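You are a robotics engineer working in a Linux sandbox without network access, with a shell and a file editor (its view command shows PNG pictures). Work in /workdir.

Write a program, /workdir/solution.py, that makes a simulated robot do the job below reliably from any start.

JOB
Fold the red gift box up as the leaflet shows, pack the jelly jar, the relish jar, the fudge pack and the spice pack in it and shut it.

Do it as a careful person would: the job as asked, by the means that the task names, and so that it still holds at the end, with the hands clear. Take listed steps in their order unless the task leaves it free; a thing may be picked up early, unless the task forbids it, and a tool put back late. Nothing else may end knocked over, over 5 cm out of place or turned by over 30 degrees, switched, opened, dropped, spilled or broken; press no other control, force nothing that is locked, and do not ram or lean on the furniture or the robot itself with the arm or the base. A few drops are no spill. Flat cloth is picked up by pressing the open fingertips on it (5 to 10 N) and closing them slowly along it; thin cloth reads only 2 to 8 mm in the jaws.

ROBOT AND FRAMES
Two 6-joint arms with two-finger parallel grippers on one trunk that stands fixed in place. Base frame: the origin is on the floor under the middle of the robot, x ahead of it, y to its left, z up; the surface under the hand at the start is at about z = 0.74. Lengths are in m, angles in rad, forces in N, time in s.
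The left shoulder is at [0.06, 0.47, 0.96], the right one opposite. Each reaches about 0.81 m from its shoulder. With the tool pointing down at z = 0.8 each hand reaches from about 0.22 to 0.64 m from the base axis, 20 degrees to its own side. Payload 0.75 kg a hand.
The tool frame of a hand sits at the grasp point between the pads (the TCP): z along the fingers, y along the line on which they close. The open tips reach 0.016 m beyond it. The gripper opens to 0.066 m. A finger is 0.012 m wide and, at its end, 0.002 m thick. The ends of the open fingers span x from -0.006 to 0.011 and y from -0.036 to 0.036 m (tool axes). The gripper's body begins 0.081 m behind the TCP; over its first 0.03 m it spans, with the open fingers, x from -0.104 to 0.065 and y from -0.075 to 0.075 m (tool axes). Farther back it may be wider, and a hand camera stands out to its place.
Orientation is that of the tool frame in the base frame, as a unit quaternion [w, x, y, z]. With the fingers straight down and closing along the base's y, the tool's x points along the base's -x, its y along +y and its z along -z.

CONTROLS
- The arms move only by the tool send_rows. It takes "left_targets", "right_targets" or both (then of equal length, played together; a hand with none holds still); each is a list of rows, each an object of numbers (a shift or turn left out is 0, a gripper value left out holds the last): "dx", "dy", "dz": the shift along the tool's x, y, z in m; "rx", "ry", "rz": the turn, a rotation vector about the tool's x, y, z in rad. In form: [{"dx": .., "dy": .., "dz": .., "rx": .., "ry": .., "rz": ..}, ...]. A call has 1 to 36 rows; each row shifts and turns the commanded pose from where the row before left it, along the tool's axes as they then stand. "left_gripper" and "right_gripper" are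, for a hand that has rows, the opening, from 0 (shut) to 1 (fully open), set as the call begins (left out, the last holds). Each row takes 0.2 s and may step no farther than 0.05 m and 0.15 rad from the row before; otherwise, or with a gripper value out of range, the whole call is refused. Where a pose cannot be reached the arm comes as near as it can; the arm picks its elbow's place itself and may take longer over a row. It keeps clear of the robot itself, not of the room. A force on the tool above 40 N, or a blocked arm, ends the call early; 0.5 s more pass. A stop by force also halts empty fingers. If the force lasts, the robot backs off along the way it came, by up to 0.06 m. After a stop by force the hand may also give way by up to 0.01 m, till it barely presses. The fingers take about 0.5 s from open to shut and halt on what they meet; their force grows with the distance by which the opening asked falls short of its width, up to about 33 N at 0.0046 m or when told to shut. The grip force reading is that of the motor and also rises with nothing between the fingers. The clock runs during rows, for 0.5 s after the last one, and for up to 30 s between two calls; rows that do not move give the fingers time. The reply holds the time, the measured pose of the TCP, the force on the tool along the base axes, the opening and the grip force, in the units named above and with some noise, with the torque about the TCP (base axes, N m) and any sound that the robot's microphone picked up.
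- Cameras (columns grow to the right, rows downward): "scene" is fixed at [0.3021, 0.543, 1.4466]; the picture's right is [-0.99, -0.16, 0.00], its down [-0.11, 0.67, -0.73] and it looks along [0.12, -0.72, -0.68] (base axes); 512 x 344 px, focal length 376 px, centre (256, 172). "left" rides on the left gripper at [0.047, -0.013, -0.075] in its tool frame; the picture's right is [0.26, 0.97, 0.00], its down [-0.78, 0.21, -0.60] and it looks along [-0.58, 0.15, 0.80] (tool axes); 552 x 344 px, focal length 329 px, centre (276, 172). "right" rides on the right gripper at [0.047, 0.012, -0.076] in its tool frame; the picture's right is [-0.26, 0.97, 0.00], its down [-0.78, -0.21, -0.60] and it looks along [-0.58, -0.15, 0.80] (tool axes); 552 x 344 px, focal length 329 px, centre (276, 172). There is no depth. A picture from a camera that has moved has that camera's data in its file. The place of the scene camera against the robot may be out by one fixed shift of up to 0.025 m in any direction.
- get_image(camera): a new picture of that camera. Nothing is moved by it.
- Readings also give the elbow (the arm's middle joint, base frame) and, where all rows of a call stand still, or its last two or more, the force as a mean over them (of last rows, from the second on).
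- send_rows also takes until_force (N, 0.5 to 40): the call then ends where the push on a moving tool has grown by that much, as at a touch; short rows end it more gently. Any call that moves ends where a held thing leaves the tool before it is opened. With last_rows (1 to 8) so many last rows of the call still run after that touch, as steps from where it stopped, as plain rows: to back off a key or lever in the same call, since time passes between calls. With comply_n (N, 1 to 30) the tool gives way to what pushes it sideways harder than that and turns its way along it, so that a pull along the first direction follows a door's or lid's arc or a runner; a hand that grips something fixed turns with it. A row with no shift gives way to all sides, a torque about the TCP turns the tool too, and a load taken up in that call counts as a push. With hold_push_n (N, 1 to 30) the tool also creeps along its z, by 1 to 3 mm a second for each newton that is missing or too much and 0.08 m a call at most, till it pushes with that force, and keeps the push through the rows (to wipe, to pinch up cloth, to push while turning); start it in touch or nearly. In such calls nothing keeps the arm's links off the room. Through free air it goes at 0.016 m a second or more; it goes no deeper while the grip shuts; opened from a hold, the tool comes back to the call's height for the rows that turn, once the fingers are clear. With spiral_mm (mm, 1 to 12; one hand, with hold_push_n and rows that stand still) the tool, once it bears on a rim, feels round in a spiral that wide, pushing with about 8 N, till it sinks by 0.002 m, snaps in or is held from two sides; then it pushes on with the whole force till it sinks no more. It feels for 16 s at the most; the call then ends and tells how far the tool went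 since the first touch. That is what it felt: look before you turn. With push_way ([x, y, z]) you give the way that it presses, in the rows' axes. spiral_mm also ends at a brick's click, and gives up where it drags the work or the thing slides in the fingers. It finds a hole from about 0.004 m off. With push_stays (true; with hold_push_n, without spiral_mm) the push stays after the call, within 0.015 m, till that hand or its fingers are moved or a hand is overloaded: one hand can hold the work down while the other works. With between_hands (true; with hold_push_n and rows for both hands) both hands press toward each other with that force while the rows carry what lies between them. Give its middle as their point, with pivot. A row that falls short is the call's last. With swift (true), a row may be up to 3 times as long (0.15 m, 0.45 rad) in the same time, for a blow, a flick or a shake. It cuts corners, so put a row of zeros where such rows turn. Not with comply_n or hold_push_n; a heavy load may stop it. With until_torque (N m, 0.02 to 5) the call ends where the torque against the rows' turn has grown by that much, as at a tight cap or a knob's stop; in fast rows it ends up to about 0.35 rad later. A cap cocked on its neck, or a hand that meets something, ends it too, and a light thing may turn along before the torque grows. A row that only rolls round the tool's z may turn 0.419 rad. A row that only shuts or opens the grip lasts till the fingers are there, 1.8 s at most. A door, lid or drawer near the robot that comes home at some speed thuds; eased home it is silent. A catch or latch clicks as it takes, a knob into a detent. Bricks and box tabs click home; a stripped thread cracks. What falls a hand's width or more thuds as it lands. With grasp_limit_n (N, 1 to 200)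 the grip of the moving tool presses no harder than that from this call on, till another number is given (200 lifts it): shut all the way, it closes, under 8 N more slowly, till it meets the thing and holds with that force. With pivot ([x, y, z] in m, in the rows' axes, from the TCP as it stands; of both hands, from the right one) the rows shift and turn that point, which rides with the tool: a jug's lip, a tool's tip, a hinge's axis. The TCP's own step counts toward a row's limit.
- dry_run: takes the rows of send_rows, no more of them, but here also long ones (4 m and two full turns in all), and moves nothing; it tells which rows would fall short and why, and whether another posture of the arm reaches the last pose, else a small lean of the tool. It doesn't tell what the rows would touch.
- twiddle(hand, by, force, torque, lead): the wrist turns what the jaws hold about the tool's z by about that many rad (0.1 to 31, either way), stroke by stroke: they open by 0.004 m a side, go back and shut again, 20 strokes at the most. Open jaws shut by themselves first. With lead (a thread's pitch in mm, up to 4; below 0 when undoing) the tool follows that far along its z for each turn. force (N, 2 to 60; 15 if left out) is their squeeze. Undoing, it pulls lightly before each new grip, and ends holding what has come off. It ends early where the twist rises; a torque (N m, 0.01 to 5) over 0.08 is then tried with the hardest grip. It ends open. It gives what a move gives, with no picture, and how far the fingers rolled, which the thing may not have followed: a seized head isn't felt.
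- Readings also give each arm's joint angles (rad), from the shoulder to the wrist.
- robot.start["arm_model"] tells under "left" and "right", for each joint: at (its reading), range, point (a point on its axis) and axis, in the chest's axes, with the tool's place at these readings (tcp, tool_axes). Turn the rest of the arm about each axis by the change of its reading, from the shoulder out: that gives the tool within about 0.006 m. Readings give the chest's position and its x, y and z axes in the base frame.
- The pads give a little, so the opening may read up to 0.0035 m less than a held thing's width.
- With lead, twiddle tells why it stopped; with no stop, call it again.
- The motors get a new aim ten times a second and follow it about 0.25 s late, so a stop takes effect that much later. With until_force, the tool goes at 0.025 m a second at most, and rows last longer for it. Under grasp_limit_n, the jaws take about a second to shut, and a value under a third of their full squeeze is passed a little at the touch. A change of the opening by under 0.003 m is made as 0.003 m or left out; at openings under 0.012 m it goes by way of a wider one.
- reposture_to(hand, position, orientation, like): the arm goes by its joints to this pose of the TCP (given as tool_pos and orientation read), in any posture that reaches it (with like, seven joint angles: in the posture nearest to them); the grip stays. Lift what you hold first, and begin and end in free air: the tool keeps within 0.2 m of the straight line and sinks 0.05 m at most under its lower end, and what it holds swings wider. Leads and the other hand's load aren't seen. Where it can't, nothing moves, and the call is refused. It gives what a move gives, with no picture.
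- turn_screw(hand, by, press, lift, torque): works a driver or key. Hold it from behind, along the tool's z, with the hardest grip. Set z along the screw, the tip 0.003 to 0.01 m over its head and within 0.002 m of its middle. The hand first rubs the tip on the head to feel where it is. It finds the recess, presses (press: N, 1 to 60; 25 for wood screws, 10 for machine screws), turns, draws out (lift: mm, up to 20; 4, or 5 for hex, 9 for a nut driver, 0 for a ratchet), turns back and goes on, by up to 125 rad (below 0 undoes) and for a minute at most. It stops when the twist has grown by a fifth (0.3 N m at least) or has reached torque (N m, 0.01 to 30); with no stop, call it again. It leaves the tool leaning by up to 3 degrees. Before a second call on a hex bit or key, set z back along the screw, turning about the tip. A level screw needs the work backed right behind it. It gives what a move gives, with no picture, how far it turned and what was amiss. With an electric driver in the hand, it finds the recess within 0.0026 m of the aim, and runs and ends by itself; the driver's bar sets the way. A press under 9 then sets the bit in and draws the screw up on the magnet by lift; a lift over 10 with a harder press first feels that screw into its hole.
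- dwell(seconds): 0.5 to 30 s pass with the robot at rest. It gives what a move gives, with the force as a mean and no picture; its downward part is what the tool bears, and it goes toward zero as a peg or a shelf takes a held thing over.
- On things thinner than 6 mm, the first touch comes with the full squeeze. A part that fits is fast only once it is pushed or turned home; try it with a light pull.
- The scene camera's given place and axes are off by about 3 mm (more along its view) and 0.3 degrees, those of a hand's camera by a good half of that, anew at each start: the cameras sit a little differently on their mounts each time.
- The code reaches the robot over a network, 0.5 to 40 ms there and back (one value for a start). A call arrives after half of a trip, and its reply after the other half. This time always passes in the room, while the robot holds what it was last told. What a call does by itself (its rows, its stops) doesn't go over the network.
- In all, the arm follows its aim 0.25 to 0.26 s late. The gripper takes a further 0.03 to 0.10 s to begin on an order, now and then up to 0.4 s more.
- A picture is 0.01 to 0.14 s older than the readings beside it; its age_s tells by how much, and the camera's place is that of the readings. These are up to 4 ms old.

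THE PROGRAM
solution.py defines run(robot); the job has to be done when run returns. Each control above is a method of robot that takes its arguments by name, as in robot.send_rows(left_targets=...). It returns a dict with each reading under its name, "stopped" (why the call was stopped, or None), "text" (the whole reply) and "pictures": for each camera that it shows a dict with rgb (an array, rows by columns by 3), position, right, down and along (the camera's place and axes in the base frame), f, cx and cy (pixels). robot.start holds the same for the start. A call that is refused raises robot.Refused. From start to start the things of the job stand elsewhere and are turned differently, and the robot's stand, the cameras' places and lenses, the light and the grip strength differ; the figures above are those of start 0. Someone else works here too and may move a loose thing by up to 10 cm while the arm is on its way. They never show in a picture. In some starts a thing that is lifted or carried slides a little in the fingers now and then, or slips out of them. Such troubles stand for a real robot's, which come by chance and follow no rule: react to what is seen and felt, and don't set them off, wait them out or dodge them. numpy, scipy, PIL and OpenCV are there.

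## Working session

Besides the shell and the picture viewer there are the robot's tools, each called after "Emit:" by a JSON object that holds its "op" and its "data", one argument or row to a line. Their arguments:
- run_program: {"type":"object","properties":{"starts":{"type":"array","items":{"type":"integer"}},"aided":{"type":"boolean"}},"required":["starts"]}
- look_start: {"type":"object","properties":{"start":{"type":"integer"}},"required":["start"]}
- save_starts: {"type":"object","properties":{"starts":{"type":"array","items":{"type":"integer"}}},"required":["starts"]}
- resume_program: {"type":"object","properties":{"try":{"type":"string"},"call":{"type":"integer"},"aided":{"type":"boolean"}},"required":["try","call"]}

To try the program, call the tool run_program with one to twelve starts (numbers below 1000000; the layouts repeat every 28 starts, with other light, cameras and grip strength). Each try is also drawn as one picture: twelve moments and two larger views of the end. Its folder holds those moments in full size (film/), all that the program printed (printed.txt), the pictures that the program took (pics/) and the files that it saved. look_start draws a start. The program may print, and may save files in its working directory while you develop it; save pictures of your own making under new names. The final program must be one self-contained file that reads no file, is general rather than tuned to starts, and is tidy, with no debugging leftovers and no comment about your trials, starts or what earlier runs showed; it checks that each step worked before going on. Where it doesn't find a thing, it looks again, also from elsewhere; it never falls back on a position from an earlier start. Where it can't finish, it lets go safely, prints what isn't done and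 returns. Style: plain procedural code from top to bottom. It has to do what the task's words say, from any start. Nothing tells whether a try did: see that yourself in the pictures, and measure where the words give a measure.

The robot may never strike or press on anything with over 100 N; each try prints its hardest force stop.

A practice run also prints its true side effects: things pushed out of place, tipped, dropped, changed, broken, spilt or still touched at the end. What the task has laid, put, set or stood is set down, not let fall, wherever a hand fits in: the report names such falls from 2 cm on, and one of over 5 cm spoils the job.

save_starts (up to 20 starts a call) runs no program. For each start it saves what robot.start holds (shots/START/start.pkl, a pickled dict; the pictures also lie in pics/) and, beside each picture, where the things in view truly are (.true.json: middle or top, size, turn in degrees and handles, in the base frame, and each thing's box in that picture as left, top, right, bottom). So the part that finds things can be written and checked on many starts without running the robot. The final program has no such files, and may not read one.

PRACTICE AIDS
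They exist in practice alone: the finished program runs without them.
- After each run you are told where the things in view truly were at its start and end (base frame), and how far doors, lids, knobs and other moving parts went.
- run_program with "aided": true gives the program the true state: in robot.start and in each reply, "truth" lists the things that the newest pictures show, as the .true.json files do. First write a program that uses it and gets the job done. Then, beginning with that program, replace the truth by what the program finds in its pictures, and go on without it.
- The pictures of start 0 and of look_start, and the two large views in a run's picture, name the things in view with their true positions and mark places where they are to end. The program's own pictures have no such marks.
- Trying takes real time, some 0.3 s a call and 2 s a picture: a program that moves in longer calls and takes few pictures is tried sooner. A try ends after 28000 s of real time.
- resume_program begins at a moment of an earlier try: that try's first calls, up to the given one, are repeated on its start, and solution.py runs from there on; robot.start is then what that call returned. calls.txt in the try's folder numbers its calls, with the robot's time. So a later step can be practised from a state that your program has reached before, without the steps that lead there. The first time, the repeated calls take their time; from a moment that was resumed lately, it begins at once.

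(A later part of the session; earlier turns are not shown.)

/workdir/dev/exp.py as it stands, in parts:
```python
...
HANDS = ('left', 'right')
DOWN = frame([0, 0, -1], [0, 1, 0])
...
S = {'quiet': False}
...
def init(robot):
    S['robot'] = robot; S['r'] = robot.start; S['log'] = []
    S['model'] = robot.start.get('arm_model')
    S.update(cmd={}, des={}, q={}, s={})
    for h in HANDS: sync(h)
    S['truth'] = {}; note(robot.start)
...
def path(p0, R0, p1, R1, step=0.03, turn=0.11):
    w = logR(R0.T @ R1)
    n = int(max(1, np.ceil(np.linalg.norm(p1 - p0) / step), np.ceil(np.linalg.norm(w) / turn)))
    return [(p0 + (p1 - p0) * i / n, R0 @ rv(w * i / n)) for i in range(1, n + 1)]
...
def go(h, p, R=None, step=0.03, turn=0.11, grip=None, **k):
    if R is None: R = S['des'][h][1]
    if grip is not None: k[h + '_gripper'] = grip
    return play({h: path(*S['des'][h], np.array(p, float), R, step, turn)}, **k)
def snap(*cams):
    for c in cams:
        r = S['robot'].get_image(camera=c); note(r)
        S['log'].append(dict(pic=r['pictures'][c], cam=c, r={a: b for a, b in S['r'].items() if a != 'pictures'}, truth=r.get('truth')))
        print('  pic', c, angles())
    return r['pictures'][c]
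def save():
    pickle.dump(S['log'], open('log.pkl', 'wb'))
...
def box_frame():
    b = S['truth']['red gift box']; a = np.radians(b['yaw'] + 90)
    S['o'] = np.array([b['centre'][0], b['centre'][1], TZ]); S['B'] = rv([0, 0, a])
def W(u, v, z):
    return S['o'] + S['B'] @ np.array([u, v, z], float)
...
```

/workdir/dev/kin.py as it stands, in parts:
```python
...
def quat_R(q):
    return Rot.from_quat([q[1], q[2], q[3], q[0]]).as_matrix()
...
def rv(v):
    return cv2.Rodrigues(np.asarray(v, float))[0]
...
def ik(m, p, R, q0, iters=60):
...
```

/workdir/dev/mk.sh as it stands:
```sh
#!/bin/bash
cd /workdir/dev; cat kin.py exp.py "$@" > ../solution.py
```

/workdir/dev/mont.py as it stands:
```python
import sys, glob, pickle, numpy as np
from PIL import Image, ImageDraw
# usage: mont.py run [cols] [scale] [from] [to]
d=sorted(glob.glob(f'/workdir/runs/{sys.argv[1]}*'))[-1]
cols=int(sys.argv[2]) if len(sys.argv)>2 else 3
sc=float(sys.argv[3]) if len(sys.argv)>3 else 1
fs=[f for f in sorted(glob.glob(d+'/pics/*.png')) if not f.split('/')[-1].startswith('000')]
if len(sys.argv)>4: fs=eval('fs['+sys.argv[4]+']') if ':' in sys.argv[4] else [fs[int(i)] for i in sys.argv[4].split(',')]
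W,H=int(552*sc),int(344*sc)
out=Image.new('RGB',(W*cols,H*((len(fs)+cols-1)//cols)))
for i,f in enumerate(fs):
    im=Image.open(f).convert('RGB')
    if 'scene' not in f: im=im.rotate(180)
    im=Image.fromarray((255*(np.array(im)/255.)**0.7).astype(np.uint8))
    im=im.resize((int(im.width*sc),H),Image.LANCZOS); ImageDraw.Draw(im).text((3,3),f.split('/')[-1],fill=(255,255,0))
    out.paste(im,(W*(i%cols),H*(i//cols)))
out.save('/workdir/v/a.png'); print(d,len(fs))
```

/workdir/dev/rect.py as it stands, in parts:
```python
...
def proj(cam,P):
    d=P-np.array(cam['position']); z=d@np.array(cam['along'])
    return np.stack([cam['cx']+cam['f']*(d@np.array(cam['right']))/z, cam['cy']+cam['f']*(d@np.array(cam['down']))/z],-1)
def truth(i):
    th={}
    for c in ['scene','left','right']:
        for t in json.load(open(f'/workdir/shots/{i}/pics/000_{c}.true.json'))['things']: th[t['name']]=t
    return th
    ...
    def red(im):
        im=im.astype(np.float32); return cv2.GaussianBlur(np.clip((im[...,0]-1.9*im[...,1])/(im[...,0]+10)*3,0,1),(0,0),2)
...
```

Emit:
{"op": "run_program", "data": {
  "starts": [0],
  "aided": true
}}

```text
start 0: the program ran to its end; ended at 67 s after 34 calls; force stops 0; side effects: gift box back is still touched; picture: runs/011_start0/film.png
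truly, at the start (base frame, m): red gift box middle [0.337, -0.051, 0.741], turned -105.0 degrees; jelly jar middle [0.534, 0.168, 0.76], turned 33.0 degrees; red gift box inside top [0.341, -0.052, 0.743], turned -105.0 degrees; relish jar middle [0.53, -0.334, 0.76], turned 94.0 degrees; fudge pack middle [0.661, 0.149, 0.75], turned -149.0 degrees; spice pack middle [0.619, -0.318, 0.75], turned 56.0 degrees; red gift box left outer wall middle [0.37, 0.076, 0.741], turned to 0.0 degrees (shut 90.0, open 0.0); red gift box left wall top middle [0.379, 0.11, 0.741], turned to 0.0 degrees (shut 90.0, open 0.0); red gift box left front ear middle [0.276, 0.093, 0.741], turned to -0.0 degrees (shut 90.0, open 0.0); red gift box left inner wall middle [0.388, 0.145, 0.741], turned to 0.0 degrees (shut 90.0, open 0.0); red gift box right back ear middle [0.397, -0.195, 0.741], turned to 0.0 degrees (shut 90.0, open 0.0); red gift box right wall top middle [0.294, -0.212, 0.741], turned to 0.0 degrees (shut 90.0, open 0.0); red gift box right outer wall middle [0.304, -0.178, 0.741], turned to 0.0 degrees (shut 90.0, open 0.0); red gift box left back ear middle [0.46, 0.045, 0.741], turned to 0.0 degrees (shut 90.0, open 0.0); red gift box right inner wall middle [0.285, -0.246, 0.741], turned to 0.0 degrees (shut 90.0, open 0.0); red gift box front wall middle [0.244, -0.026, 0.741], turned to 0.0 degrees (shut 90.0, open 0.0)
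truly, at the end (base frame, m): red gift box middle [0.345, -0.071, 0.742], turned -106.0 degrees; jelly jar middle [0.534, 0.168, 0.76], turned 33.0 degrees; relish jar middle [0.53, -0.334, 0.76], turned 94.0 degrees; fudge pack middle [0.661, 0.149, 0.75], turned -149.0 degrees; spice pack middle [0.619, -0.318, 0.75], turned 56.0 degrees; red gift box left back ear middle [0.47, 0.023, 0.742], turned to 0.1 degrees (shut 90.0, open 0.0); red gift box back wall middle [0.438, -0.097, 0.741], turned to 0.0 degrees (shut 90.0, open 0.0); red gift box right back ear middle [0.403, -0.216, 0.742], turned to 0.1 degrees (shut 90.0, open 0.0); red gift box right outer wall middle [0.31, -0.197, 0.742], turned to 0.0 degrees (shut 90.0, open 0.0); red gift box left outer wall middle [0.38, 0.055, 0.742], turned to 0.0 degrees (shut 90.0, open 0.0); red gift box left lid wing middle [0.56, -0.015, 0.742], turned to 0.1 degrees (shut 90.0, open 0.0); red gift box right wall top middle [0.3, -0.232, 0.742], turned to -0.0 degrees (shut 90.0, open 0.0); red gift box lid middle [0.529, -0.122, 0.741], turned to 0.0 degrees (shut 90.0, open 0.0); red gift box left wall top middle [0.389, 0.09, 0.742], turned to -0.0 degrees (shut 90.0, open 0.0); red gift box right lid wing middle [0.5, -0.23, 0.742], turned to 0.1 degrees (shut 90.0, open 0.0); red gift box right inner wall middle [0.29, -0.266, 0.742], turned to -0.0 degrees (shut 90.0, open 0.0)
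truly, parts that move: red gift box left outer wall turns from 90 (shut) to 0 (open) degrees: 0 at the start, 0 to 0 on the way, 0 at the end; red gift box left wall top turns from 90 (shut) to 0 (open) degrees: 0 at the start, 0 to 0 on the way, -0 at the end; red gift box left front ear turns from 90 (shut) to 0 (open) degrees: -0 at the start, -0 to -0 on the way, 0 at the end; red gift box left inner wall turns from 90 (shut) to 0 (open) degrees: 0 at the start, 0 to 0 on the way, -0 at the end; red gift box right back ear turns from 90 (shut) to 0 (open) degrees: 0 at the start, 0 to 0.2 on the way, 0.1 at the end; red gift box right wall top turns from 90 (shut) to 0 (open) degrees: 0 at the start, 0 to 0 on the way, -0 at the end; red gift box right outer wall turns from 90 (shut) to 0 (open) degrees: 0 at the start, 0 to 0.1 on the way, 0 at the end; red gift box left back ear turns from 90 (shut) to 0 (open) degrees: 0 at the start, 0 to 0.1 on the way, 0.1 at the end
   tip [0.0924 0.0555 0.0088]
  pic right  box [0.34, -0.055, 0.742] -105.0 t0
[ 0.0885 -0.1739  0.0032]
   tip [0.0964 0.0514 0.0089] [ 0.0884 -0.1738  0.0031]  box [0.343, -0.059, 0.742] -105.0 t0
   tip [0.0997 0.045  0.009 ] [ 0.0892 -0.1733  0.003 ]  box [0.344, -0.066, 0.742] -105.0 t0
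   tip [0.1011 0.0418 0.0093] [ 0.0908 -0.1724  0.0032]  box [0.345, -0.069, 0.742] -105.0 t0
  pic right  box [0.345, -0.069, 0.742] -105.0 t0
[ 0.0857 -0.1646  0.0295]  box [0.345, -0.069, 0.742] -106.0 t0
  pic right  box [0.345, -0.069, 0.742] -106.0 t0
  pic scene  box [0.345, -0.069, 0.742] -106.0 t0
A 40 [ 0.0869 -0.1457  0.0274] [-0.5, 0.2, -8.3]  box [0.345, -0.069, 0.742] -106.0 t0
  back  box [0.345, -0.069, 0.742] -106.0 t0
  later  box [0.345, -0.07, 0.742] -106.0 t0
A 60 [ 0.0854 -0.138   0.036 ] [-1.7, -0.5, -7.1]  box [0.345, -0.07, 0.742] -106.0 t0
  back  box [0.345, -0.07, 0.742] -106.0 t0
  later  box [0.345, -0.07, 0.742] -106.0 t0
A 90 [ 0.0876 -0.1164  0.0416] [-7.8, -4.4, 4.0]  box [0.345, -0.07, 0.742] -106.0 t0
  back  box [0.345, -0.07, 0.742] -106.0 t0
  later  box [0.345, -0.07, 0.742] -106.0 t0
A 110 [ 0.0841 -0.1037  0.0392] [-7.9, -5.3, 3.6]  box [0.345, -0.07, 0.742] -106.0 t0
  pic scene  box [0.345, -0.07, 0.742] -106.0 t0
  pic right  box [0.345, -0.07, 0.742] -106.0 t0
  back  box [0.345, -0.07, 0.742] -106.0 t0
  later  box [0.345, -0.071, 0.742] -106.0 t0
A 130 [ 0.0882 -0.092   0.0321] [-7.5, -5.7, 5.4]  box [0.345, -0.071, 0.742] -106.0 t0
  back  box [0.345, -0.071, 0.742] -106.0 t0
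  later  box [0.345, -0.071, 0.742] -106.0 t0
A 150 [ 0.0882 -0.0826  0.0221] [-6.6, -6.1, 5.8]  box [0.345, -0.071, 0.742] -106.0 t0
  back  box [0.345, -0.071, 0.742] -106.0 t0
  later  box [0.345, -0.071, 0.742] -106.0 t0
  pic scene  box [0.345, -0.071, 0.742] -106.0 t0
```

```bash
cd /workdir; python3 dev/mont.py 011 3 1 0:3
```

```text
/workdir/runs/011_start0 3
```

View /workdir/v/a.png

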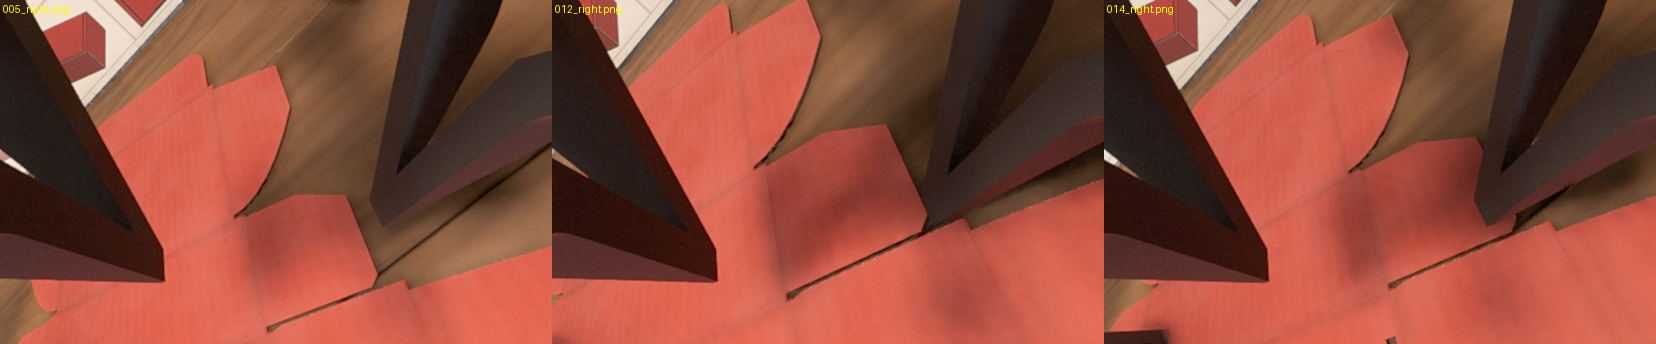

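```bash
cd /workdir/dev; cat > e6.py <<'EOF'
def run(robot):
    init(robot); box_frame(); S['quiet'] = True
    rng = np.random.default_rng(int(S['o'][0] * 1e4))
    park = {'left': [0.33, 0.42, 1.0], 'right': [0.33, -0.42, 1.0]}
    for h in HANDS: go(h, park[h], DOWN)
    snap('scene')
    for h in HANDS:
        sg = 1 if h == 'left' else -1; n = 0
        while n < 22:
            P = W(rng.uniform(-0.05, 0.2), sg * rng.uniform(-0.08, 0.2), rng.uniform(0.08, 0.22))
            R = rv([0, 0, rng.uniform(-1.7, 1.7)]) @ DOWN
            R = rv([-sg * rng.uniform(-0.1, 0.9), 0, 0]) @ rv([0, rng.uniform(-0.6, 0.4), 0]) @ R
            q, e = ik(S['model'][h], P, R, S['q'][h])
            look = R @ [-0.58, sg * 0.15, 0.8]; c = P + R @ [0.047, 0, -0.075]
            if look[2] > -0.4 or e > 1e-4 or q[1] > 1.1 or q[3] < 0.35 or abs(q[5]) < 0.35 or abs(q[4]) > 1.7 or abs(q[6]) > 2.8 or q[5] > 2.1: continue
            g = S['B'].T @ (c + look * (0.74 - c[2]) / look[2] - S['o'])
            if not (-0.03 < g[0] < 0.25 and abs(g[1]) < 0.15) or (P - 0.15 * R[:, 2])[0] < 0.2 or P[0] < 0.26: continue
            qq = S['q'][h]; ok = True
            for p1, R1 in path(*S['des'][h], P, R):
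                q2, e = ik(S['model'][h], p1, R1, qq); ok &= e < 1e-4 and np.abs(q2 - qq).max() < 0.3 and q2[3] > 0.3; qq = q2
            if not ok: continue
            go(h, P, R); robot.dwell(seconds=0.5); S['r'] = robot.dwell(seconds=0.5); r = robot.get_image(camera=h)
            S['log'].append(dict(pic=r['pictures'][h], cam=h, r=S['r'], s=S['s'][h].copy())); n += 1
        go(h, park[h], DOWN)
    save()
EOF
./mk.sh e6.py
```

```text
(no output)
```

Emit:
{"op": "run_program", "data": {
  "starts": [0,26,8],
  "aided": true
}}

```text
start 0: the program ran to its end; ended at 241 s after 181 calls; force stops 0; side effects: none; picture: runs/012_start0/film.png
truly, at the start (base frame, m): red gift box middle [0.337, -0.051, 0.741], turned -105.0 degrees; jelly jar middle [0.534, 0.168, 0.76], turned 33.0 degrees; red gift box inside top [0.341, -0.052, 0.743], turned -105.0 degrees; relish jar middle [0.53, -0.334, 0.76], turned 94.0 degrees; fudge pack middle [0.661, 0.149, 0.75], turned -149.0 degrees; spice pack middle [0.619, -0.318, 0.75], turned 56.0 degrees; red gift box left outer wall middle [0.37, 0.076, 0.741], turned to 0.0 degrees (shut 90.0, open 0.0); red gift box left wall top middle [0.379, 0.11, 0.741], turned to 0.0 degrees (shut 90.0, open 0.0); red gift box left front ear middle [0.276, 0.093, 0.741], turned to -0.0 degrees (shut 90.0, open 0.0); red gift box left inner wall middle [0.388, 0.145, 0.741], turned to 0.0 degrees (shut 90.0, open 0.0); red gift box right back ear middle [0.397, -0.195, 0.741], turned to 0.0 degrees (shut 90.0, open 0.0); red gift box right wall top middle [0.294, -0.212, 0.741], turned to 0.0 degrees (shut 90.0, open 0.0); red gift box right outer wall middle [0.304, -0.178, 0.741], turned to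 0.0 degrees (shut 90.0, open 0.0); red gift box left back ear middle [0.46, 0.045, 0.741], turned to 0.0 degrees (shut 90.0, open 0.0); red gift box right inner wall middle [0.285, -0.246, 0.741], turned to 0.0 degrees (shut 90.0, open 0.0); red gift box front wall middle [0.244, -0.026, 0.741], turned to 0.0 degrees (shut 90.0, open 0.0)
truly, at the end (base frame, m): red gift box middle [0.337, -0.051, 0.741], turned -105.0 degrees; jelly jar middle [0.534, 0.168, 0.76], turned 33.0 degrees; red gift box inside top [0.341, -0.052, 0.743], turned -105.0 degrees; relish jar middle [0.53, -0.334, 0.76], turned 94.0 degrees; fudge pack middle [0.661, 0.149, 0.75], turned -149.0 degrees; spice pack middle [0.619, -0.318, 0.75], turned 56.0 degrees; red gift box right inner wall middle [0.285, -0.246, 0.741], turned to 0.0 degrees (shut 90.0, open 0.0); red gift box right wall top middle [0.294, -0.212, 0.741], turned to 0.0 degrees (shut 90.0, open 0.0); red gift box right back ear middle [0.397, -0.195, 0.741], turned to 0.0 degrees (shut 90.0, open 0.0); red gift box right outer wall middle [0.304, -0.178, 0.741], turned to 0.0 degrees (shut 90.0, open 0.0); red gift box right lid wing middle [0.495, -0.207, 0.741], turned to 0.0 degrees (shut 90.0, open 0.0); red gift box left inner wall middle [0.388, 0.145, 0.741], turned to 0.0 degrees (shut 90.0, open 0.0); red gift box right front ear middle [0.213, -0.146, 0.741], turned to -0.0 degrees (shut 90.0, open 0.0); red gift box left wall top middle [0.379, 0.11, 0.741], turned to 0.0 degrees (shut 90.0, open 0.0); red gift box left front ear middle [0.276, 0.093, 0.741], turned to -0.0 degrees (shut 90.0, open 0.0); red gift box left outer wall middle [0.37, 0.076, 0.741], turned to 0.0 degrees (shut 90.0, open 0.0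)
truly, parts that move: red gift box left outer wall turns from 90 (shut) to 0 (open) degrees: 0 at the start, 0 to 0 on the way, 0 at the end; red gift box left wall top turns from 90 (shut) to 0 (open) degrees: 0 at the start, 0 to 0 on the way, 0 at the end; red gift box left front ear turns from 90 (shut) to 0 (open) degrees: -0 at the start, -0 to -0 on the way, -0 at the end; red gift box left inner wall turns from 90 (shut) to 0 (open) degrees: 0 at the start, 0 to 0 on the way, 0 at the end; red gift box right back ear turns from 90 (shut) to 0 (open) degrees: 0 at the start, 0 to 0 on the way, 0 at the end; red gift box right wall top turns from 90 (shut) to 0 (open) degrees: 0 at the start, 0 to 0 on the way, 0 at the end; red gift box right outer wall turns from 90 (shut) to 0 (open) degrees: 0 at the start, 0 to 0 on the way, 0 at the end; red gift box left back ear turns from 90 (shut) to 0 (open) degrees: 0 at the start, 0 to 0 on the way, 0 at the end
  pic scene  box [0.337, -0.051, 0.741] -105.0 t0

start 26: the program ran to its end; ended at 237 s after 181 calls; force stops 0; side effects: none; picture: runs/012_start26/film.png
truly, at the start (base frame, m): red gift box middle [0.29, 0.01, 0.741], turned -94.0 degrees; jelly jar middle [0.463, 0.303, 0.76], turned 85.0 degrees; red gift box inside top [0.294, 0.01, 0.743], turned -94.0 degrees; relish jar middle [0.591, -0.229, 0.76], turned 155.0 degrees; fudge pack middle [0.525, 0.207, 0.75], turned 11.0 degrees; spice pack middle [0.387, -0.268, 0.75], turned -146.0 degrees; red gift box right back ear middle [0.376, -0.12, 0.741], turned to 0.0 degrees (shut 90.0, open 0.0); red gift box right wall top middle [0.277, -0.156, 0.741], turned to 0.0 degrees (shut 90.0, open 0.0); red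 gift box right inner wall middle [0.275, -0.191, 0.741], turned to 0.0 degrees (shut 90.0, open 0.0); red gift box right outer wall middle [0.28, -0.12, 0.741], turned to 0.0 degrees (shut 90.0, open 0.0); red gift box right lid wing middle [0.474, -0.115, 0.741], turned to 0.0 degrees (shut 90.0, open 0.0); red gift box left outer wall middle [0.3, 0.141, 0.741], turned to 0.0 degrees (shut 90.0, open 0.0); red gift box left wall top middle [0.303, 0.177, 0.741], turned to 0.0 degrees (shut 90.0, open 0.0); red gift box left inner wall middle [0.305, 0.212, 0.741], turned to 0.0 degrees (shut 90.0, open 0.0); red gift box left back ear middle [0.394, 0.127, 0.741], turned to 0.0 degrees (shut 90.0, open 0.0); red gift box back wall middle [0.386, 0.003, 0.741], turned to -0.0 degrees (shut 90.0, open 0.0)
truly, at the end (base frame, m): red gift box middle [0.29, 0.01, 0.741], turned -94.0 degrees; jelly jar middle [0.463, 0.303, 0.76], turned 85.0 degrees; red gift box inside top [0.294, 0.01, 0.743], turned -94.0 degrees; relish jar middle [0.591, -0.229, 0.76], turned 155.0 degrees; fudge pack middle [0.525, 0.207, 0.75], turned 11.0 degrees; spice pack middle [0.387, -0.268, 0.75], turned -146.0 degrees; red gift box left inner wall middle [0.305, 0.212, 0.741], turned to 0.0 degrees (shut 90.0, open 0.0); red gift box right inner wall middle [0.275, -0.191, 0.741], turned to 0.0 degrees (shut 90.0, open 0.0); red gift box left wall top middle [0.303, 0.177, 0.741], turned to 0.0 degrees (shut 90.0, open 0.0); red gift box right wall top middle [0.277, -0.156, 0.741], turned to 0.0 degrees (shut 90.0, open 0.0); red gift box left outer wall middle [0.3, 0.141, 0.741], turned to 0.0 degrees (shut 90.0, open 0.0); red gift box right outer wall middle [0.28, -0.12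, 0.741], turned to 0.0 degrees (shut 90.0, open 0.0); red gift box right back ear middle [0.376, -0.12, 0.741], turned to 0.0 degrees (shut 90.0, open 0.0); red gift box left back ear middle [0.394, 0.127, 0.741], turned to 0.0 degrees (shut 90.0, open 0.0); red gift box left front ear middle [0.205, 0.141, 0.741], turned to -0.0 degrees (shut 90.0, open 0.0); red gift box right lid wing middle [0.474, -0.115, 0.741], turned to 0.0 degrees (shut 90.0, open 0.0)
truly, parts that move: red gift box right back ear turns from 90 (shut) to 0 (open) degrees: 0 at the start, 0 to 0 on the way, 0 at the end; red gift box right wall top turns from 90 (shut) to 0 (open) degrees: 0 at the start, 0 to 0 on the way, 0 at the end; red gift box right inner wall turns from 90 (shut) to 0 (open) degrees: 0 at the start, 0 to 0 on the way, 0 at the end; red gift box right outer wall turns from 90 (shut) to 0 (open) degrees: 0 at the start, 0 to 0 on the way, 0 at the end; red gift box right lid wing turns from 90 (shut) to 0 (open) degrees: 0 at the start, 0 to 0 on the way, 0 at the end; red gift box left outer wall turns from 90 (shut) to 0 (open) degrees: 0 at the start, 0 to 0 on the way, 0 at the end; red gift box left wall top turns from 90 (shut) to 0 (open) degrees: 0 at the start, 0 to 0 on the way, 0 at the end; red gift box left inner wall turns from 90 (shut) to 0 (open) degrees: 0 at the start, 0 to 0 on the way, 0 at the end
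  pic scene  box [0.29, 0.01, 0.741] -94.0 t0

start 8: the program ran to its end; ended at 226 s after 181 calls; force stops 0; side effects: none; picture: runs/012_start8/film.png
truly, at the start (base frame, m): red gift box middle [0.313, 0.049, 0.741], turned -93.0 degrees; jelly jar middle [0.411, 0.368, 0.76], turned -17.0 degrees; red gift box inside top [0.317, 0.048, 0.743], turned -93.0 degrees; relish jar middle [0.425, -0.154, 0.76], turned 55.0 degrees; fudge pack middle [0.491, 0.259, 0.75], turned -37.0 degrees; spice pack middle [0.544, -0.162, 0.75], turned 83.0 degrees; red gift box left inner wall middle [0.325, 0.25, 0.741], turned to 0.0 degrees (shut 90.0, open 0.0); red gift box left back ear middle [0.416, 0.166, 0.741], turned to 0.0 degrees (shut 90.0, open 0.0); red gift box left outer wall middle [0.321, 0.179, 0.741], turned to 0.0 degrees (shut 90.0, open 0.0); red gift box left lid wing middle [0.512, 0.148, 0.741], turned to 0.0 degrees (shut 90.0, open 0.0); red gift box left front ear middle [0.226, 0.178, 0.741], turned to -0.0 degrees (shut 90.0, open 0.0); red gift box right outer wall middle [0.305, -0.082, 0.741], turned to 0.0 degrees (shut 90.0, open 0.0); red gift box right wall top middle [0.303, -0.118, 0.741], turned to 0.0 degrees (shut 90.0, open 0.0); red gift box right front ear middle [0.211, -0.069, 0.741], turned to -0.0 degrees (shut 90.0, open 0.0); red gift box right inner wall middle [0.301, -0.153, 0.741], turned to 0.0 degrees (shut 90.0, open 0.0); red gift box back wall middle [0.41, 0.043, 0.741], turned to -0.0 degrees (shut 90.0, open 0.0)
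truly, at the end (base frame, m): red gift box middle [0.313, 0.049, 0.741], turned -93.0 degrees; jelly jar middle [0.411, 0.368, 0.76], turned -17.0 degrees; red gift box inside top [0.317, 0.048, 0.743], turned -93.0 degrees; relish jar middle [0.425, -0.154, 0.76], turned 55.0 degrees; fudge pack middle [0.491, 0.259, 0.75], turned -37.0 degrees; spice pack middle [0.544, -0.162, 0.75], turned 83.0 degrees; red gift box left inner wall middle [0.325, 0.25, 0.741], turned to 0.0 degrees (shut 90.0, open 0.0); red gift box left wall top middle [0.323, 0.215, 0.741], turned to 0.0 degrees (shut 90.0, open 0.0); red gift box left outer wall middle [0.321, 0.179, 0.741], turned to 0.0 degrees (shut 90.0, open 0.0); red gift box left front ear middle [0.226, 0.178, 0.741], turned to -0.0 degrees (shut 90.0, open 0.0); red gift box left back ear middle [0.416, 0.166, 0.741], turned to 0.0 degrees (shut 90.0, open 0.0); red gift box left lid wing middle [0.512, 0.148, 0.741], turned to 0.0 degrees (shut 90.0, open 0.0); red gift box right outer wall middle [0.305, -0.082, 0.741], turned to 0.0 degrees (shut 90.0, open 0.0); red gift box right back ear middle [0.401, -0.08, 0.741], turned to 0.0 degrees (shut 90.0, open 0.0); red gift box right front ear middle [0.211, -0.069, 0.741], turned to -0.0 degrees (shut 90.0, open 0.0)
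truly, parts that move: red gift box left inner wall turns from 90 (shut) to 0 (open) degrees: 0 at the start, 0 to 0 on the way, 0 at the end; red gift box left back ear turns from 90 (shut) to 0 (open) degrees: 0 at the start, 0 to 0 on the way, 0 at the end; red gift box left outer wall turns from 90 (shut) to 0 (open) degrees: 0 at the start, 0 to 0 on the way, 0 at the end; red gift box left lid wing turns from 90 (shut) to 0 (open) degrees: 0 at the start, 0 to 0 on the way, 0 at the end; red gift box left front ear turns from 90 (shut) to 0 (open) degrees: -0 at the start, -0 to -0 on the way, -0 at the end; red gift box right outer wall turns from 90 (shut) to 0 (open) degrees: 0 at the start, 0 to 0 on the way, 0 at the end; red gift box right wall top turns from 90 (shut) to 0 (open) degrees: 0 at the start, 0 to 0 on the way, 0 at the end; red gift box right front ear turns from 90 (shut) to 0 (open) degrees: -0 at the start, -0 to -0 on the way, -0 at the end
  pic scene  box [0.313, 0.049, 0.741] -93.0 t0
```

```bash
cd /workdir/dev; cat > model.py <<'EOF'
CARD = 0.003
def mirrored(pts, su, sv):
    return [(su * u, sv * v) for u, v in pts]
def both(half):
    return half + mirrored(half, 1, -1)[::-1]
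# name: (parent, a point of the hinge, the way the flat panel extends from it, outline), in mm on the flat blank
PANELS = {
    'floor': (None, (0, 0), (1, 0), both([(-64, 98.3), (64, 98.3)])),
    'front': ('floor', (-64, 0), (-1, 0), both([(-120, 3), (-123, 8), (-129, 10), (-129, 95), (-64, 95)])),
    'back': ('floor', (64, 0), (1, 0), both([(64, 95), (129, 95)])),
    'lid': ('back', (129, 0), (1, 0), both([(129, 87), (253.6, 87)])),
    'tuck': ('lid', (253.6, 0), (1, 0), both([(253.6, 82), (296, 82), (303, 80), (308, 75), (310, 68)])),
}
for side, sv in (('left', 1), ('right', -1)):
    ear = [(67, 95), (66, 149), (70, 152), (109, 152), (124, 127), (126, 95)]
    PANELS[side + ' front ear'] = ('front', (-97, sv * 95), (0, sv), mirrored(ear, -1, sv))
    PANELS[side + ' back ear'] = ('back', (97, sv * 95), (0, sv), mirrored(ear, 1, sv))
    PANELS[side + ' outer'] = ('floor', (0, sv * 98.3), (0, sv), mirrored([(-64, 98.3), (-64, 163.2), (64, 163.2), (64, 98.3)], 1, sv))
    PANELS[side + ' top'] = (side + ' outer', (0, sv * 163.2), (0, sv), mirrored([(-64, 163.2), (-64, 170), (64, 170), (64, 163.2)], 1, sv))
    PANELS[side + ' inner'] = (side + ' top', (0, sv * 170), (0, sv), mirrored([(-60, 170), (-58, 230), (58, 230), (60, 170)], 1, sv))
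    PANELS[side + ' wing'] = ('lid', (190, sv * 87), (0, sv), mirrored([(130, 87), (133, 98), (146, 117), (165, 132), (185, 140), (224, 140), (243, 87)], 1, sv))
EOF
cat > /tmp/a.py <<'EOF'
import sys; sys.path.insert(0,'/workdir/dev')
from kin import *; from rect import proj, truth; from model import *
import pickle, cv2
from PIL import Image
L=[l for l in pickle.load(open('/workdir/runs/012_start26/log.pkl','rb')) if 'pic' in l and l['cam']!='scene']
b=truth(26)['red gift box']; B=rv([0,0,np.radians(b['yaw']+90)]); o=np.array([*b['centre'][:2],0.743])
out=[]
for l in L[::5]:
    im=l['pic']['rgb'].copy()
    for n,p in PANELS.items():
        P=np.c_[np.array(p[3])/1000,np.zeros(len(p[3]))]@B.T+o
        if ((P-l['pic']['position'])@l['pic']['along']).min()>0.02: cv2.polylines(im,[np.int32(proj(l['pic'],P))],True,(0,255,0))
    out.append(im)
Image.fromarray(np.vstack([np.hstack(out[i:i+3]) for i in (0,3,6)])).save('/workdir/v/a.png')
EOF
python3 /tmp/a.py
```

```text
(no output)
```

View /workdir/v/a.png

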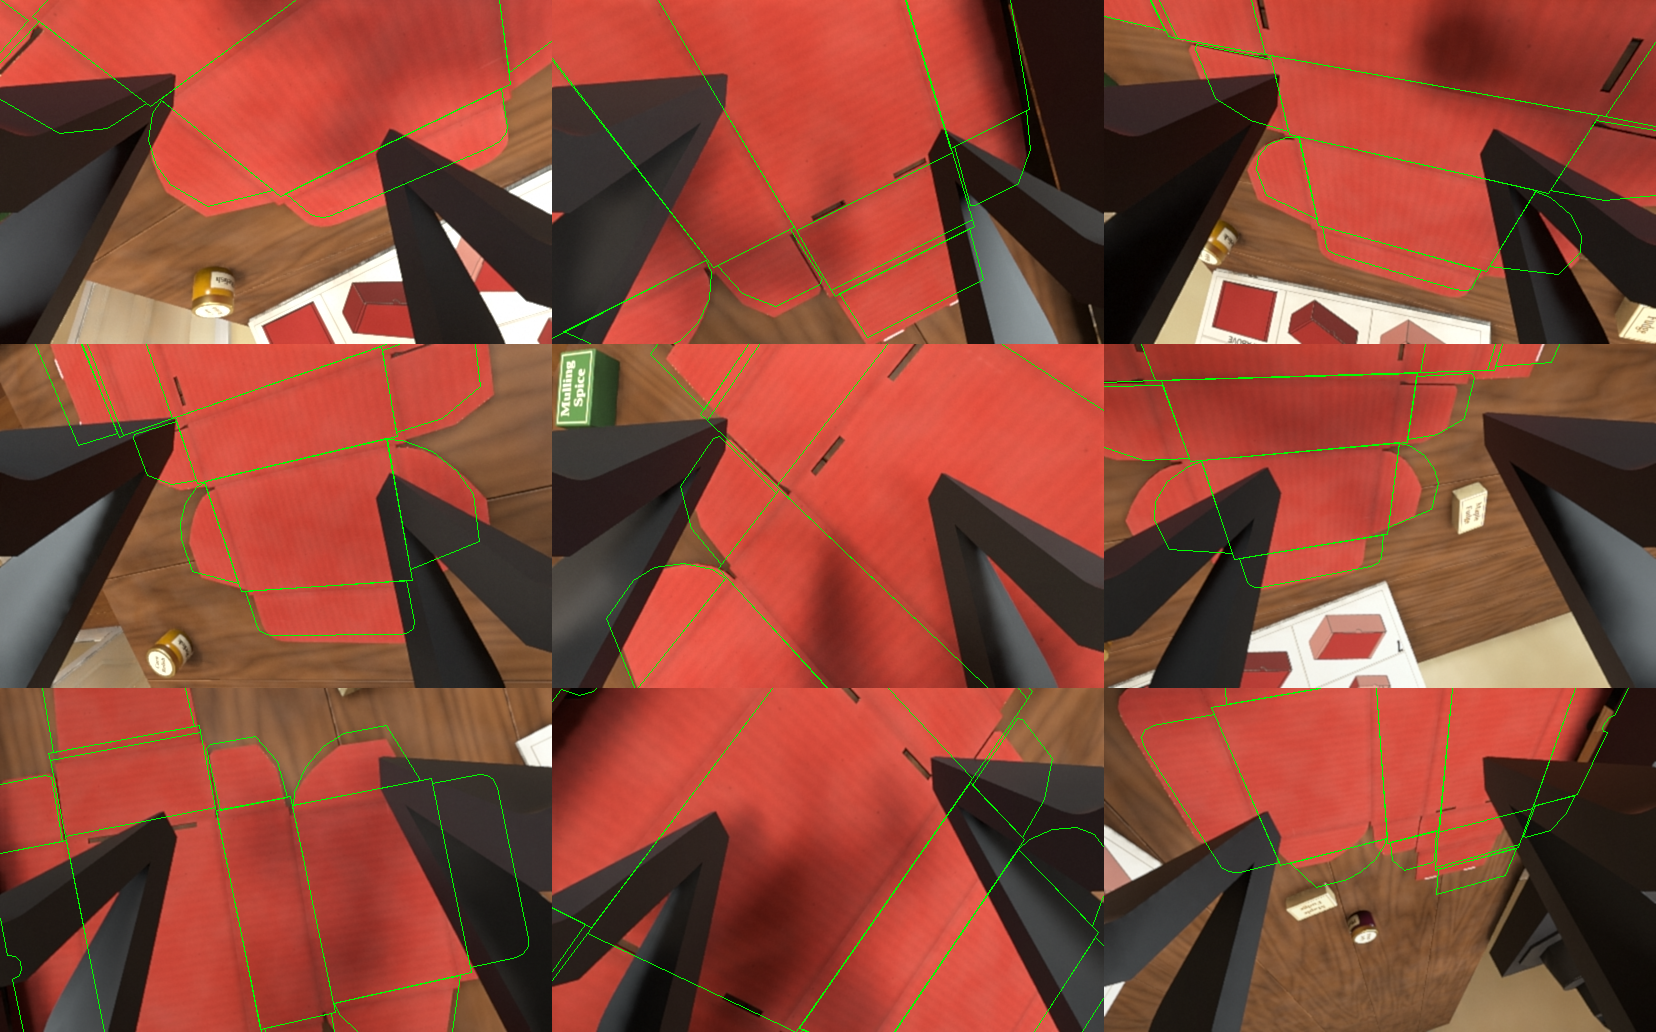

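```bash
cd /workdir/dev; cat > vis.py <<'EOF'
NAMES = list(PANELS)
def panel_frames(ang):
    """Each panel's placement (R, t) in the box frame, and its hinge (point, axis)."""
    F = {}
    for n, (parent, h, d, _) in PANELS.items():
        if parent is None:
            F[n] = (np.eye(3), np.zeros(3), None, None); continue
        Rp, tp = F[parent][:2]
        h = np.array([h[0] / 1000, h[1] / 1000, CARD / 2]); a = np.array([d[1], -d[0], 0.0])
        Ri = rv(a * np.radians(ang.get(n, 0.0)))
        F[n] = (Rp @ Ri, Rp @ (h - Ri @ h) + tp, Rp @ h + tp, Rp @ a)
    return F
def outline(n):
    p = np.array(PANELS[n][3], float) / 1000
    area = np.sum(p[:, 0] * np.roll(p[:, 1], -1) - p[:, 1] * np.roll(p[:, 0], -1))
    return p if area > 0 else p[::-1]
def edge_samples(n, step=0.004):
    p = outline(n); out = []
    for a, b in zip(p, np.roll(p, -1, 0)):
        L = np.linalg.norm(b - a); k = max(1, int(L / step))
        for s in (np.arange(k) + 0.5) / k:
            for z in (0, CARD):
                out.append([*(a + (b - a) * s), z, *((b - a) / L), 0])
    return np.array(out)
EDGES = {n: edge_samples(n) for n in NAMES}
def cam_of(pic):
    C = np.column_stack([pic['right'], pic['down'], pic['along']]).astype(float)
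    return np.array(pic['position'], float), Rot.from_matrix(C).as_matrix()
def project(pic, c, C, P):
    X = (P - c) @ C
    return X[..., :2] / np.maximum(X[..., 2:], 1e-3) * pic['f'] + [pic['cx'] - 0.5, pic['cy'] - 0.5], X
def redness(rgb):
    im = cv2.GaussianBlur(rgb.astype(np.float32), (0, 0), 0.8)
    return (im[..., 0] - 2 * im[..., 1] + im[..., 2]) / (im.sum(2) + 30)
def fill(mask, pic, c, C, P, value=1):
    X = (P - c) @ C; keep = []
    for a, b in zip(X, np.roll(X, -1, 0)):
        if a[2] > 0.01: keep.append(a)
        if (a[2] > 0.01) != (b[2] > 0.01): keep.append(a + (b - a) * (0.01 - a[2]) / (b[2] - a[2]))
    if len(keep) > 2:
        X = np.array(keep); px = X[:, :2] / X[:, 2:] * pic['f'] + [pic['cx'] - 0.5, pic['cy'] - 0.5]
        cv2.fillPoly(mask, [np.round(px * 8).astype(np.int32)], value, shift=3)
def sample(im, px):
    px = px.astype(np.float32)
    return cv2.remap(im, px[..., 0].reshape(len(px), -1), px[..., 1].reshape(len(px), -1), cv2.INTER_LINEAR, borderValue=0).reshape(px.shape[:-1] + im.shape[2:])
def silhouette(pic, c, C, o, B, ang):
    F = panel_frames(ang); mask = np.zeros(pic['rgb'].shape[:2], np.uint8); P = []; T = []; K = []
    for k, n in enumerate(NAMES):
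        R, t = B @ F[n][0], B @ F[n][1] + o; p = outline(n)
        for z in (0, CARD): fill(mask, pic, c, C, np.c_[p, np.full(len(p), z)] @ R.T + t)
        P.append(EDGES[n][:, :3] @ R.T + t); T.append(EDGES[n][:, 3:] @ R.T); K.append(np.full(len(EDGES[n]), k))
    P, T, K = np.vstack(P), np.vstack(T), np.concatenate(K)
    px, X = project(pic, c, C, P); t = project(pic, c, C, P + 1e-3 * T)[0] - px
    ok = (X[:, 2] > 0.03) & (px > 3).all(1) & (px < np.array(mask.shape[::-1]) - 4).all(1)
    nrm = np.c_[t[:, 1], -t[:, 0]] / (np.linalg.norm(t, axis=1)[:, None] + 1e-9)
    m = cv2.morphologyEx(mask, cv2.MORPH_CLOSE, np.ones((3, 3))).astype(np.float32)
    a, b = sample(m, px + 1.5 * nrm), sample(m, px - 1.5 * nrm)
    nrm[a > b] *= -1
    ok &= (np.abs(a - b) > 0.6) & (sample(m, px + 4 * nrm) < 0.3)
    return P[ok], px[ok], nrm[ok], K[ok], mask
def search(red, hide, px, nrm, reach):
    s = np.arange(-reach - 3, reach + 3.1, 1.0)
    q = px[:, None] + s[None, :, None] * nrm[:, None]
    prof = sample(red, q); bad = sample(hide, q) > 0.1
    bad |= (q < 0).any(2) | (q > np.array(red.shape[::-1]) - 1).any(2)
    g = (prof[:, :-4] + prof[:, 1:-3] - prof[:, 3:-1] - prof[:, 4:]) / 2
    g[bad[:, :-4] | bad[:, 4:]] = 0; s = s[2:-2]
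    i = np.argmax((g * (1 - 0.5 * (s / reach) ** 2))[:, 1:-1], 1) + 1; k = np.arange(len(px))
    a, b, c = g[k, i - 1], g[k, i], g[k, i + 1]
    d = s[i] + np.clip(0.5 * (a - c) / np.minimum(a - 2 * b + c, -1e-6), -1, 1)
    return d, (b > 0.08) & (a > 0) & (c > 0), ~bad[:, len(s) // 2 + 2]
def pixel_jac(pic, c, C, P, nrm):
    X = (P - c) @ C
    g = np.c_[nrm, -(nrm * X[:, :2]).sum(1) / X[:, 2]] * (pic['f'] / X[:, 2:])
    return g @ C.T
EOF
cat > /tmp/a.py <<'EOF'
import sys; sys.path.insert(0,'/workdir/dev')
for f in ('kin','model','vis'): exec(open(f'/workdir/dev/{f}.py').read())
from rect import truth
import pickle, cv2
from PIL import Image
# finger masks
out=[]
for h in ('left','right'):
    ims=[]
    for st in (0,26,8):
        L=[l for l in pickle.load(open(f'/workdir/runs/012_start{st}/log.pkl','rb')) if 'pic' in l and l['cam']==h]
        ims.append(np.percentile([l['pic']['rgb'] for l in L],75,axis=0))
        l=L[0]; c,C=cam_of(l['pic']); p=np.array(l['r'][h+'_tool_pos']); R=quat_R(l['r'][h+'_orientation'])
        print(h,R.T@(c-p),(R.T@C).T.ravel())
    out.append(np.hstack(ims))
Image.fromarray(np.vstack(out).astype(np.uint8)).save('/workdir/v/a.png')
EOF
python3 /tmp/a.py
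```

```text
left [ 0.0469 -0.0125 -0.0762] [ 0.2572  0.9664  0.0022 -0.7748  0.2076 -0.5971 -0.5775  0.1518  0.8021]
left [ 0.0473 -0.0129 -0.0759] [ 0.2573  0.9663  0.0017 -0.7752  0.2074 -0.5967 -0.5769  0.1522  0.8025]
left [ 0.0481 -0.0126 -0.0754] [ 0.2558  0.9667 -0.0003 -0.7767  0.2053 -0.5954 -0.5756  0.1525  0.8034]
right [ 0.047   0.0133 -0.0757] [-0.2548  0.967   0.0002 -0.7762 -0.2044 -0.5965 -0.5768 -0.1522  0.8026]
right [ 0.0475  0.0125 -0.0762] [-0.256   0.9667  0.0017 -0.7763 -0.2045 -0.5962 -0.576  -0.1539  0.8028]
right [ 0.0473  0.0121 -0.0762] [-0.2548  0.967   0.0019 -0.7762 -0.2034 -0.5968 -0.5767 -0.1535  0.8024]
```

View /workdir/v/a.png

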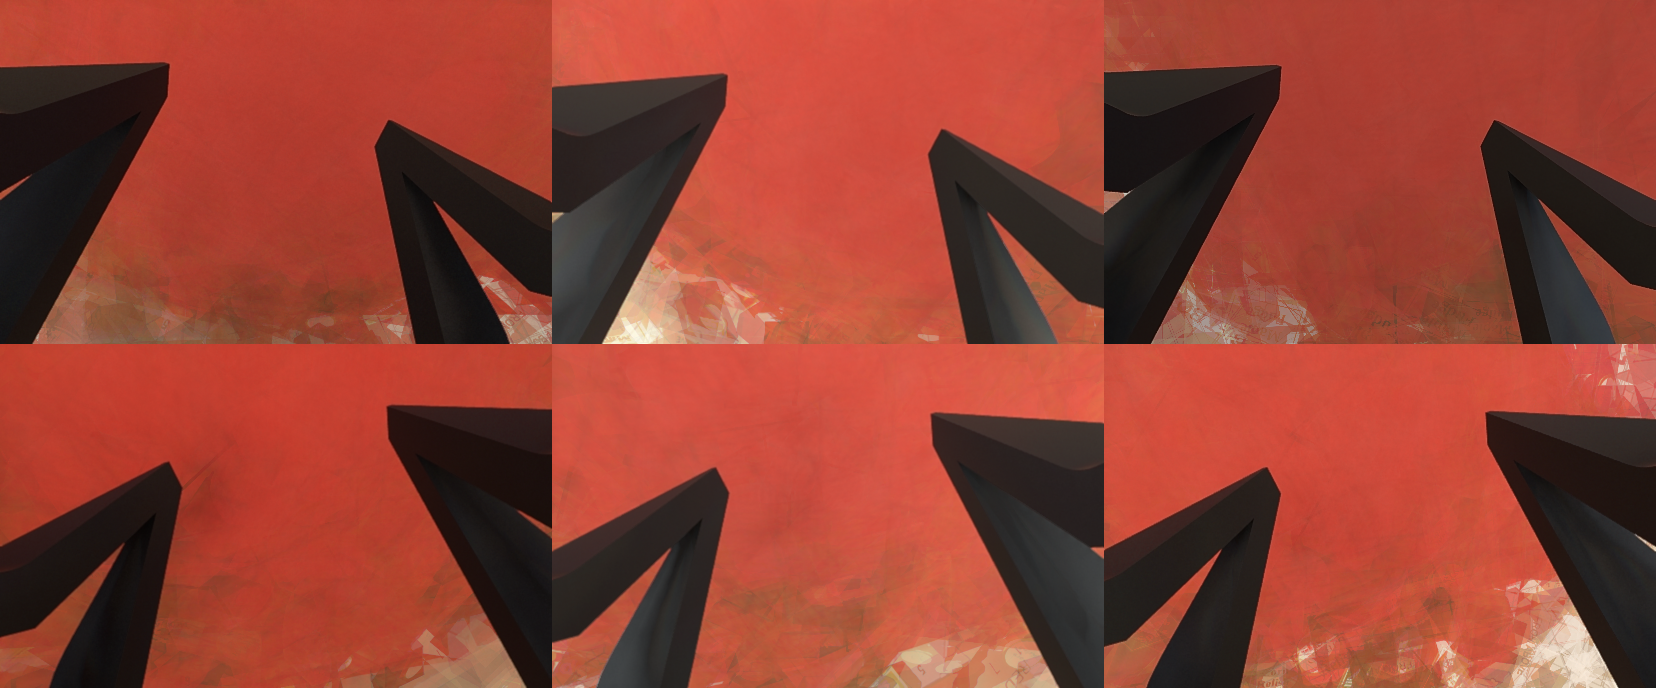

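```bash
cd /workdir/dev; cat > /tmp/a.py <<'EOF'
import sys; sys.path.insert(0,'/workdir/dev')
for f in ('kin','model','vis'): exec(open(f'/workdir/dev/{f}.py').read())
import pickle
# mean finger silhouette over all starts (dark pixels)
from PIL import Image
ms=[]
for h in ('left','right'):
    a=[]
    for i in range(28):
        im=pickle.load(open(f'/workdir/shots/{i}/start.pkl','rb'))['pictures'][h]['rgb']
        im=im if h=='left' else im[:,::-1]
        a.append(im[...,0].astype(float))
    ms.append(np.median(a,0))
im=np.clip(np.hstack(ms)*2.2,0,255).astype(np.uint8)
Image.fromarray(im).resize((1656,516)).save('/workdir/v/a.png')
c=np.array([0.047,-0.0127,-0.076]); C=np.array([[0.256,0.9666,0.001],[-0.776,0.205,-0.5965],[-0.5765,0.1525,0.8026]]).T
for px,y in [((173,68),-0.033),((172,99),-0.033),((390,123),0.033),((376,148),0.033),((35,343),-0.039),((415,343),0.039)]:
    d=C@[(px[0]+.5-276)/328.6,(px[1]+.5-172)/328.6,1]; print(px,c+d*(y-c[1])/d[1], c+d*(0.016-c[2])/d[2])
EOF
python3 /tmp/a.py
```

```text
(173, 68) [ 0.0078 -0.033   0.0181] [ 0.0087 -0.0325  0.016 ]
(172, 99) [-0.003  -0.033   0.0201] [-0.0009 -0.0321  0.016 ]
(390, 123) [0.0099 0.033  0.0127] [0.0085 0.0347 0.016 ]
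(376, 148) [0.0003 0.033  0.0131] [-0.0012  0.0345  0.016 ]
(35, 343) [-0.0216 -0.039  -0.0472] [-0.1722 -0.0967  0.016 ]
(415, 343) [-0.0204  0.039  -0.038 ] [-0.1163  0.1126  0.016 ]
```

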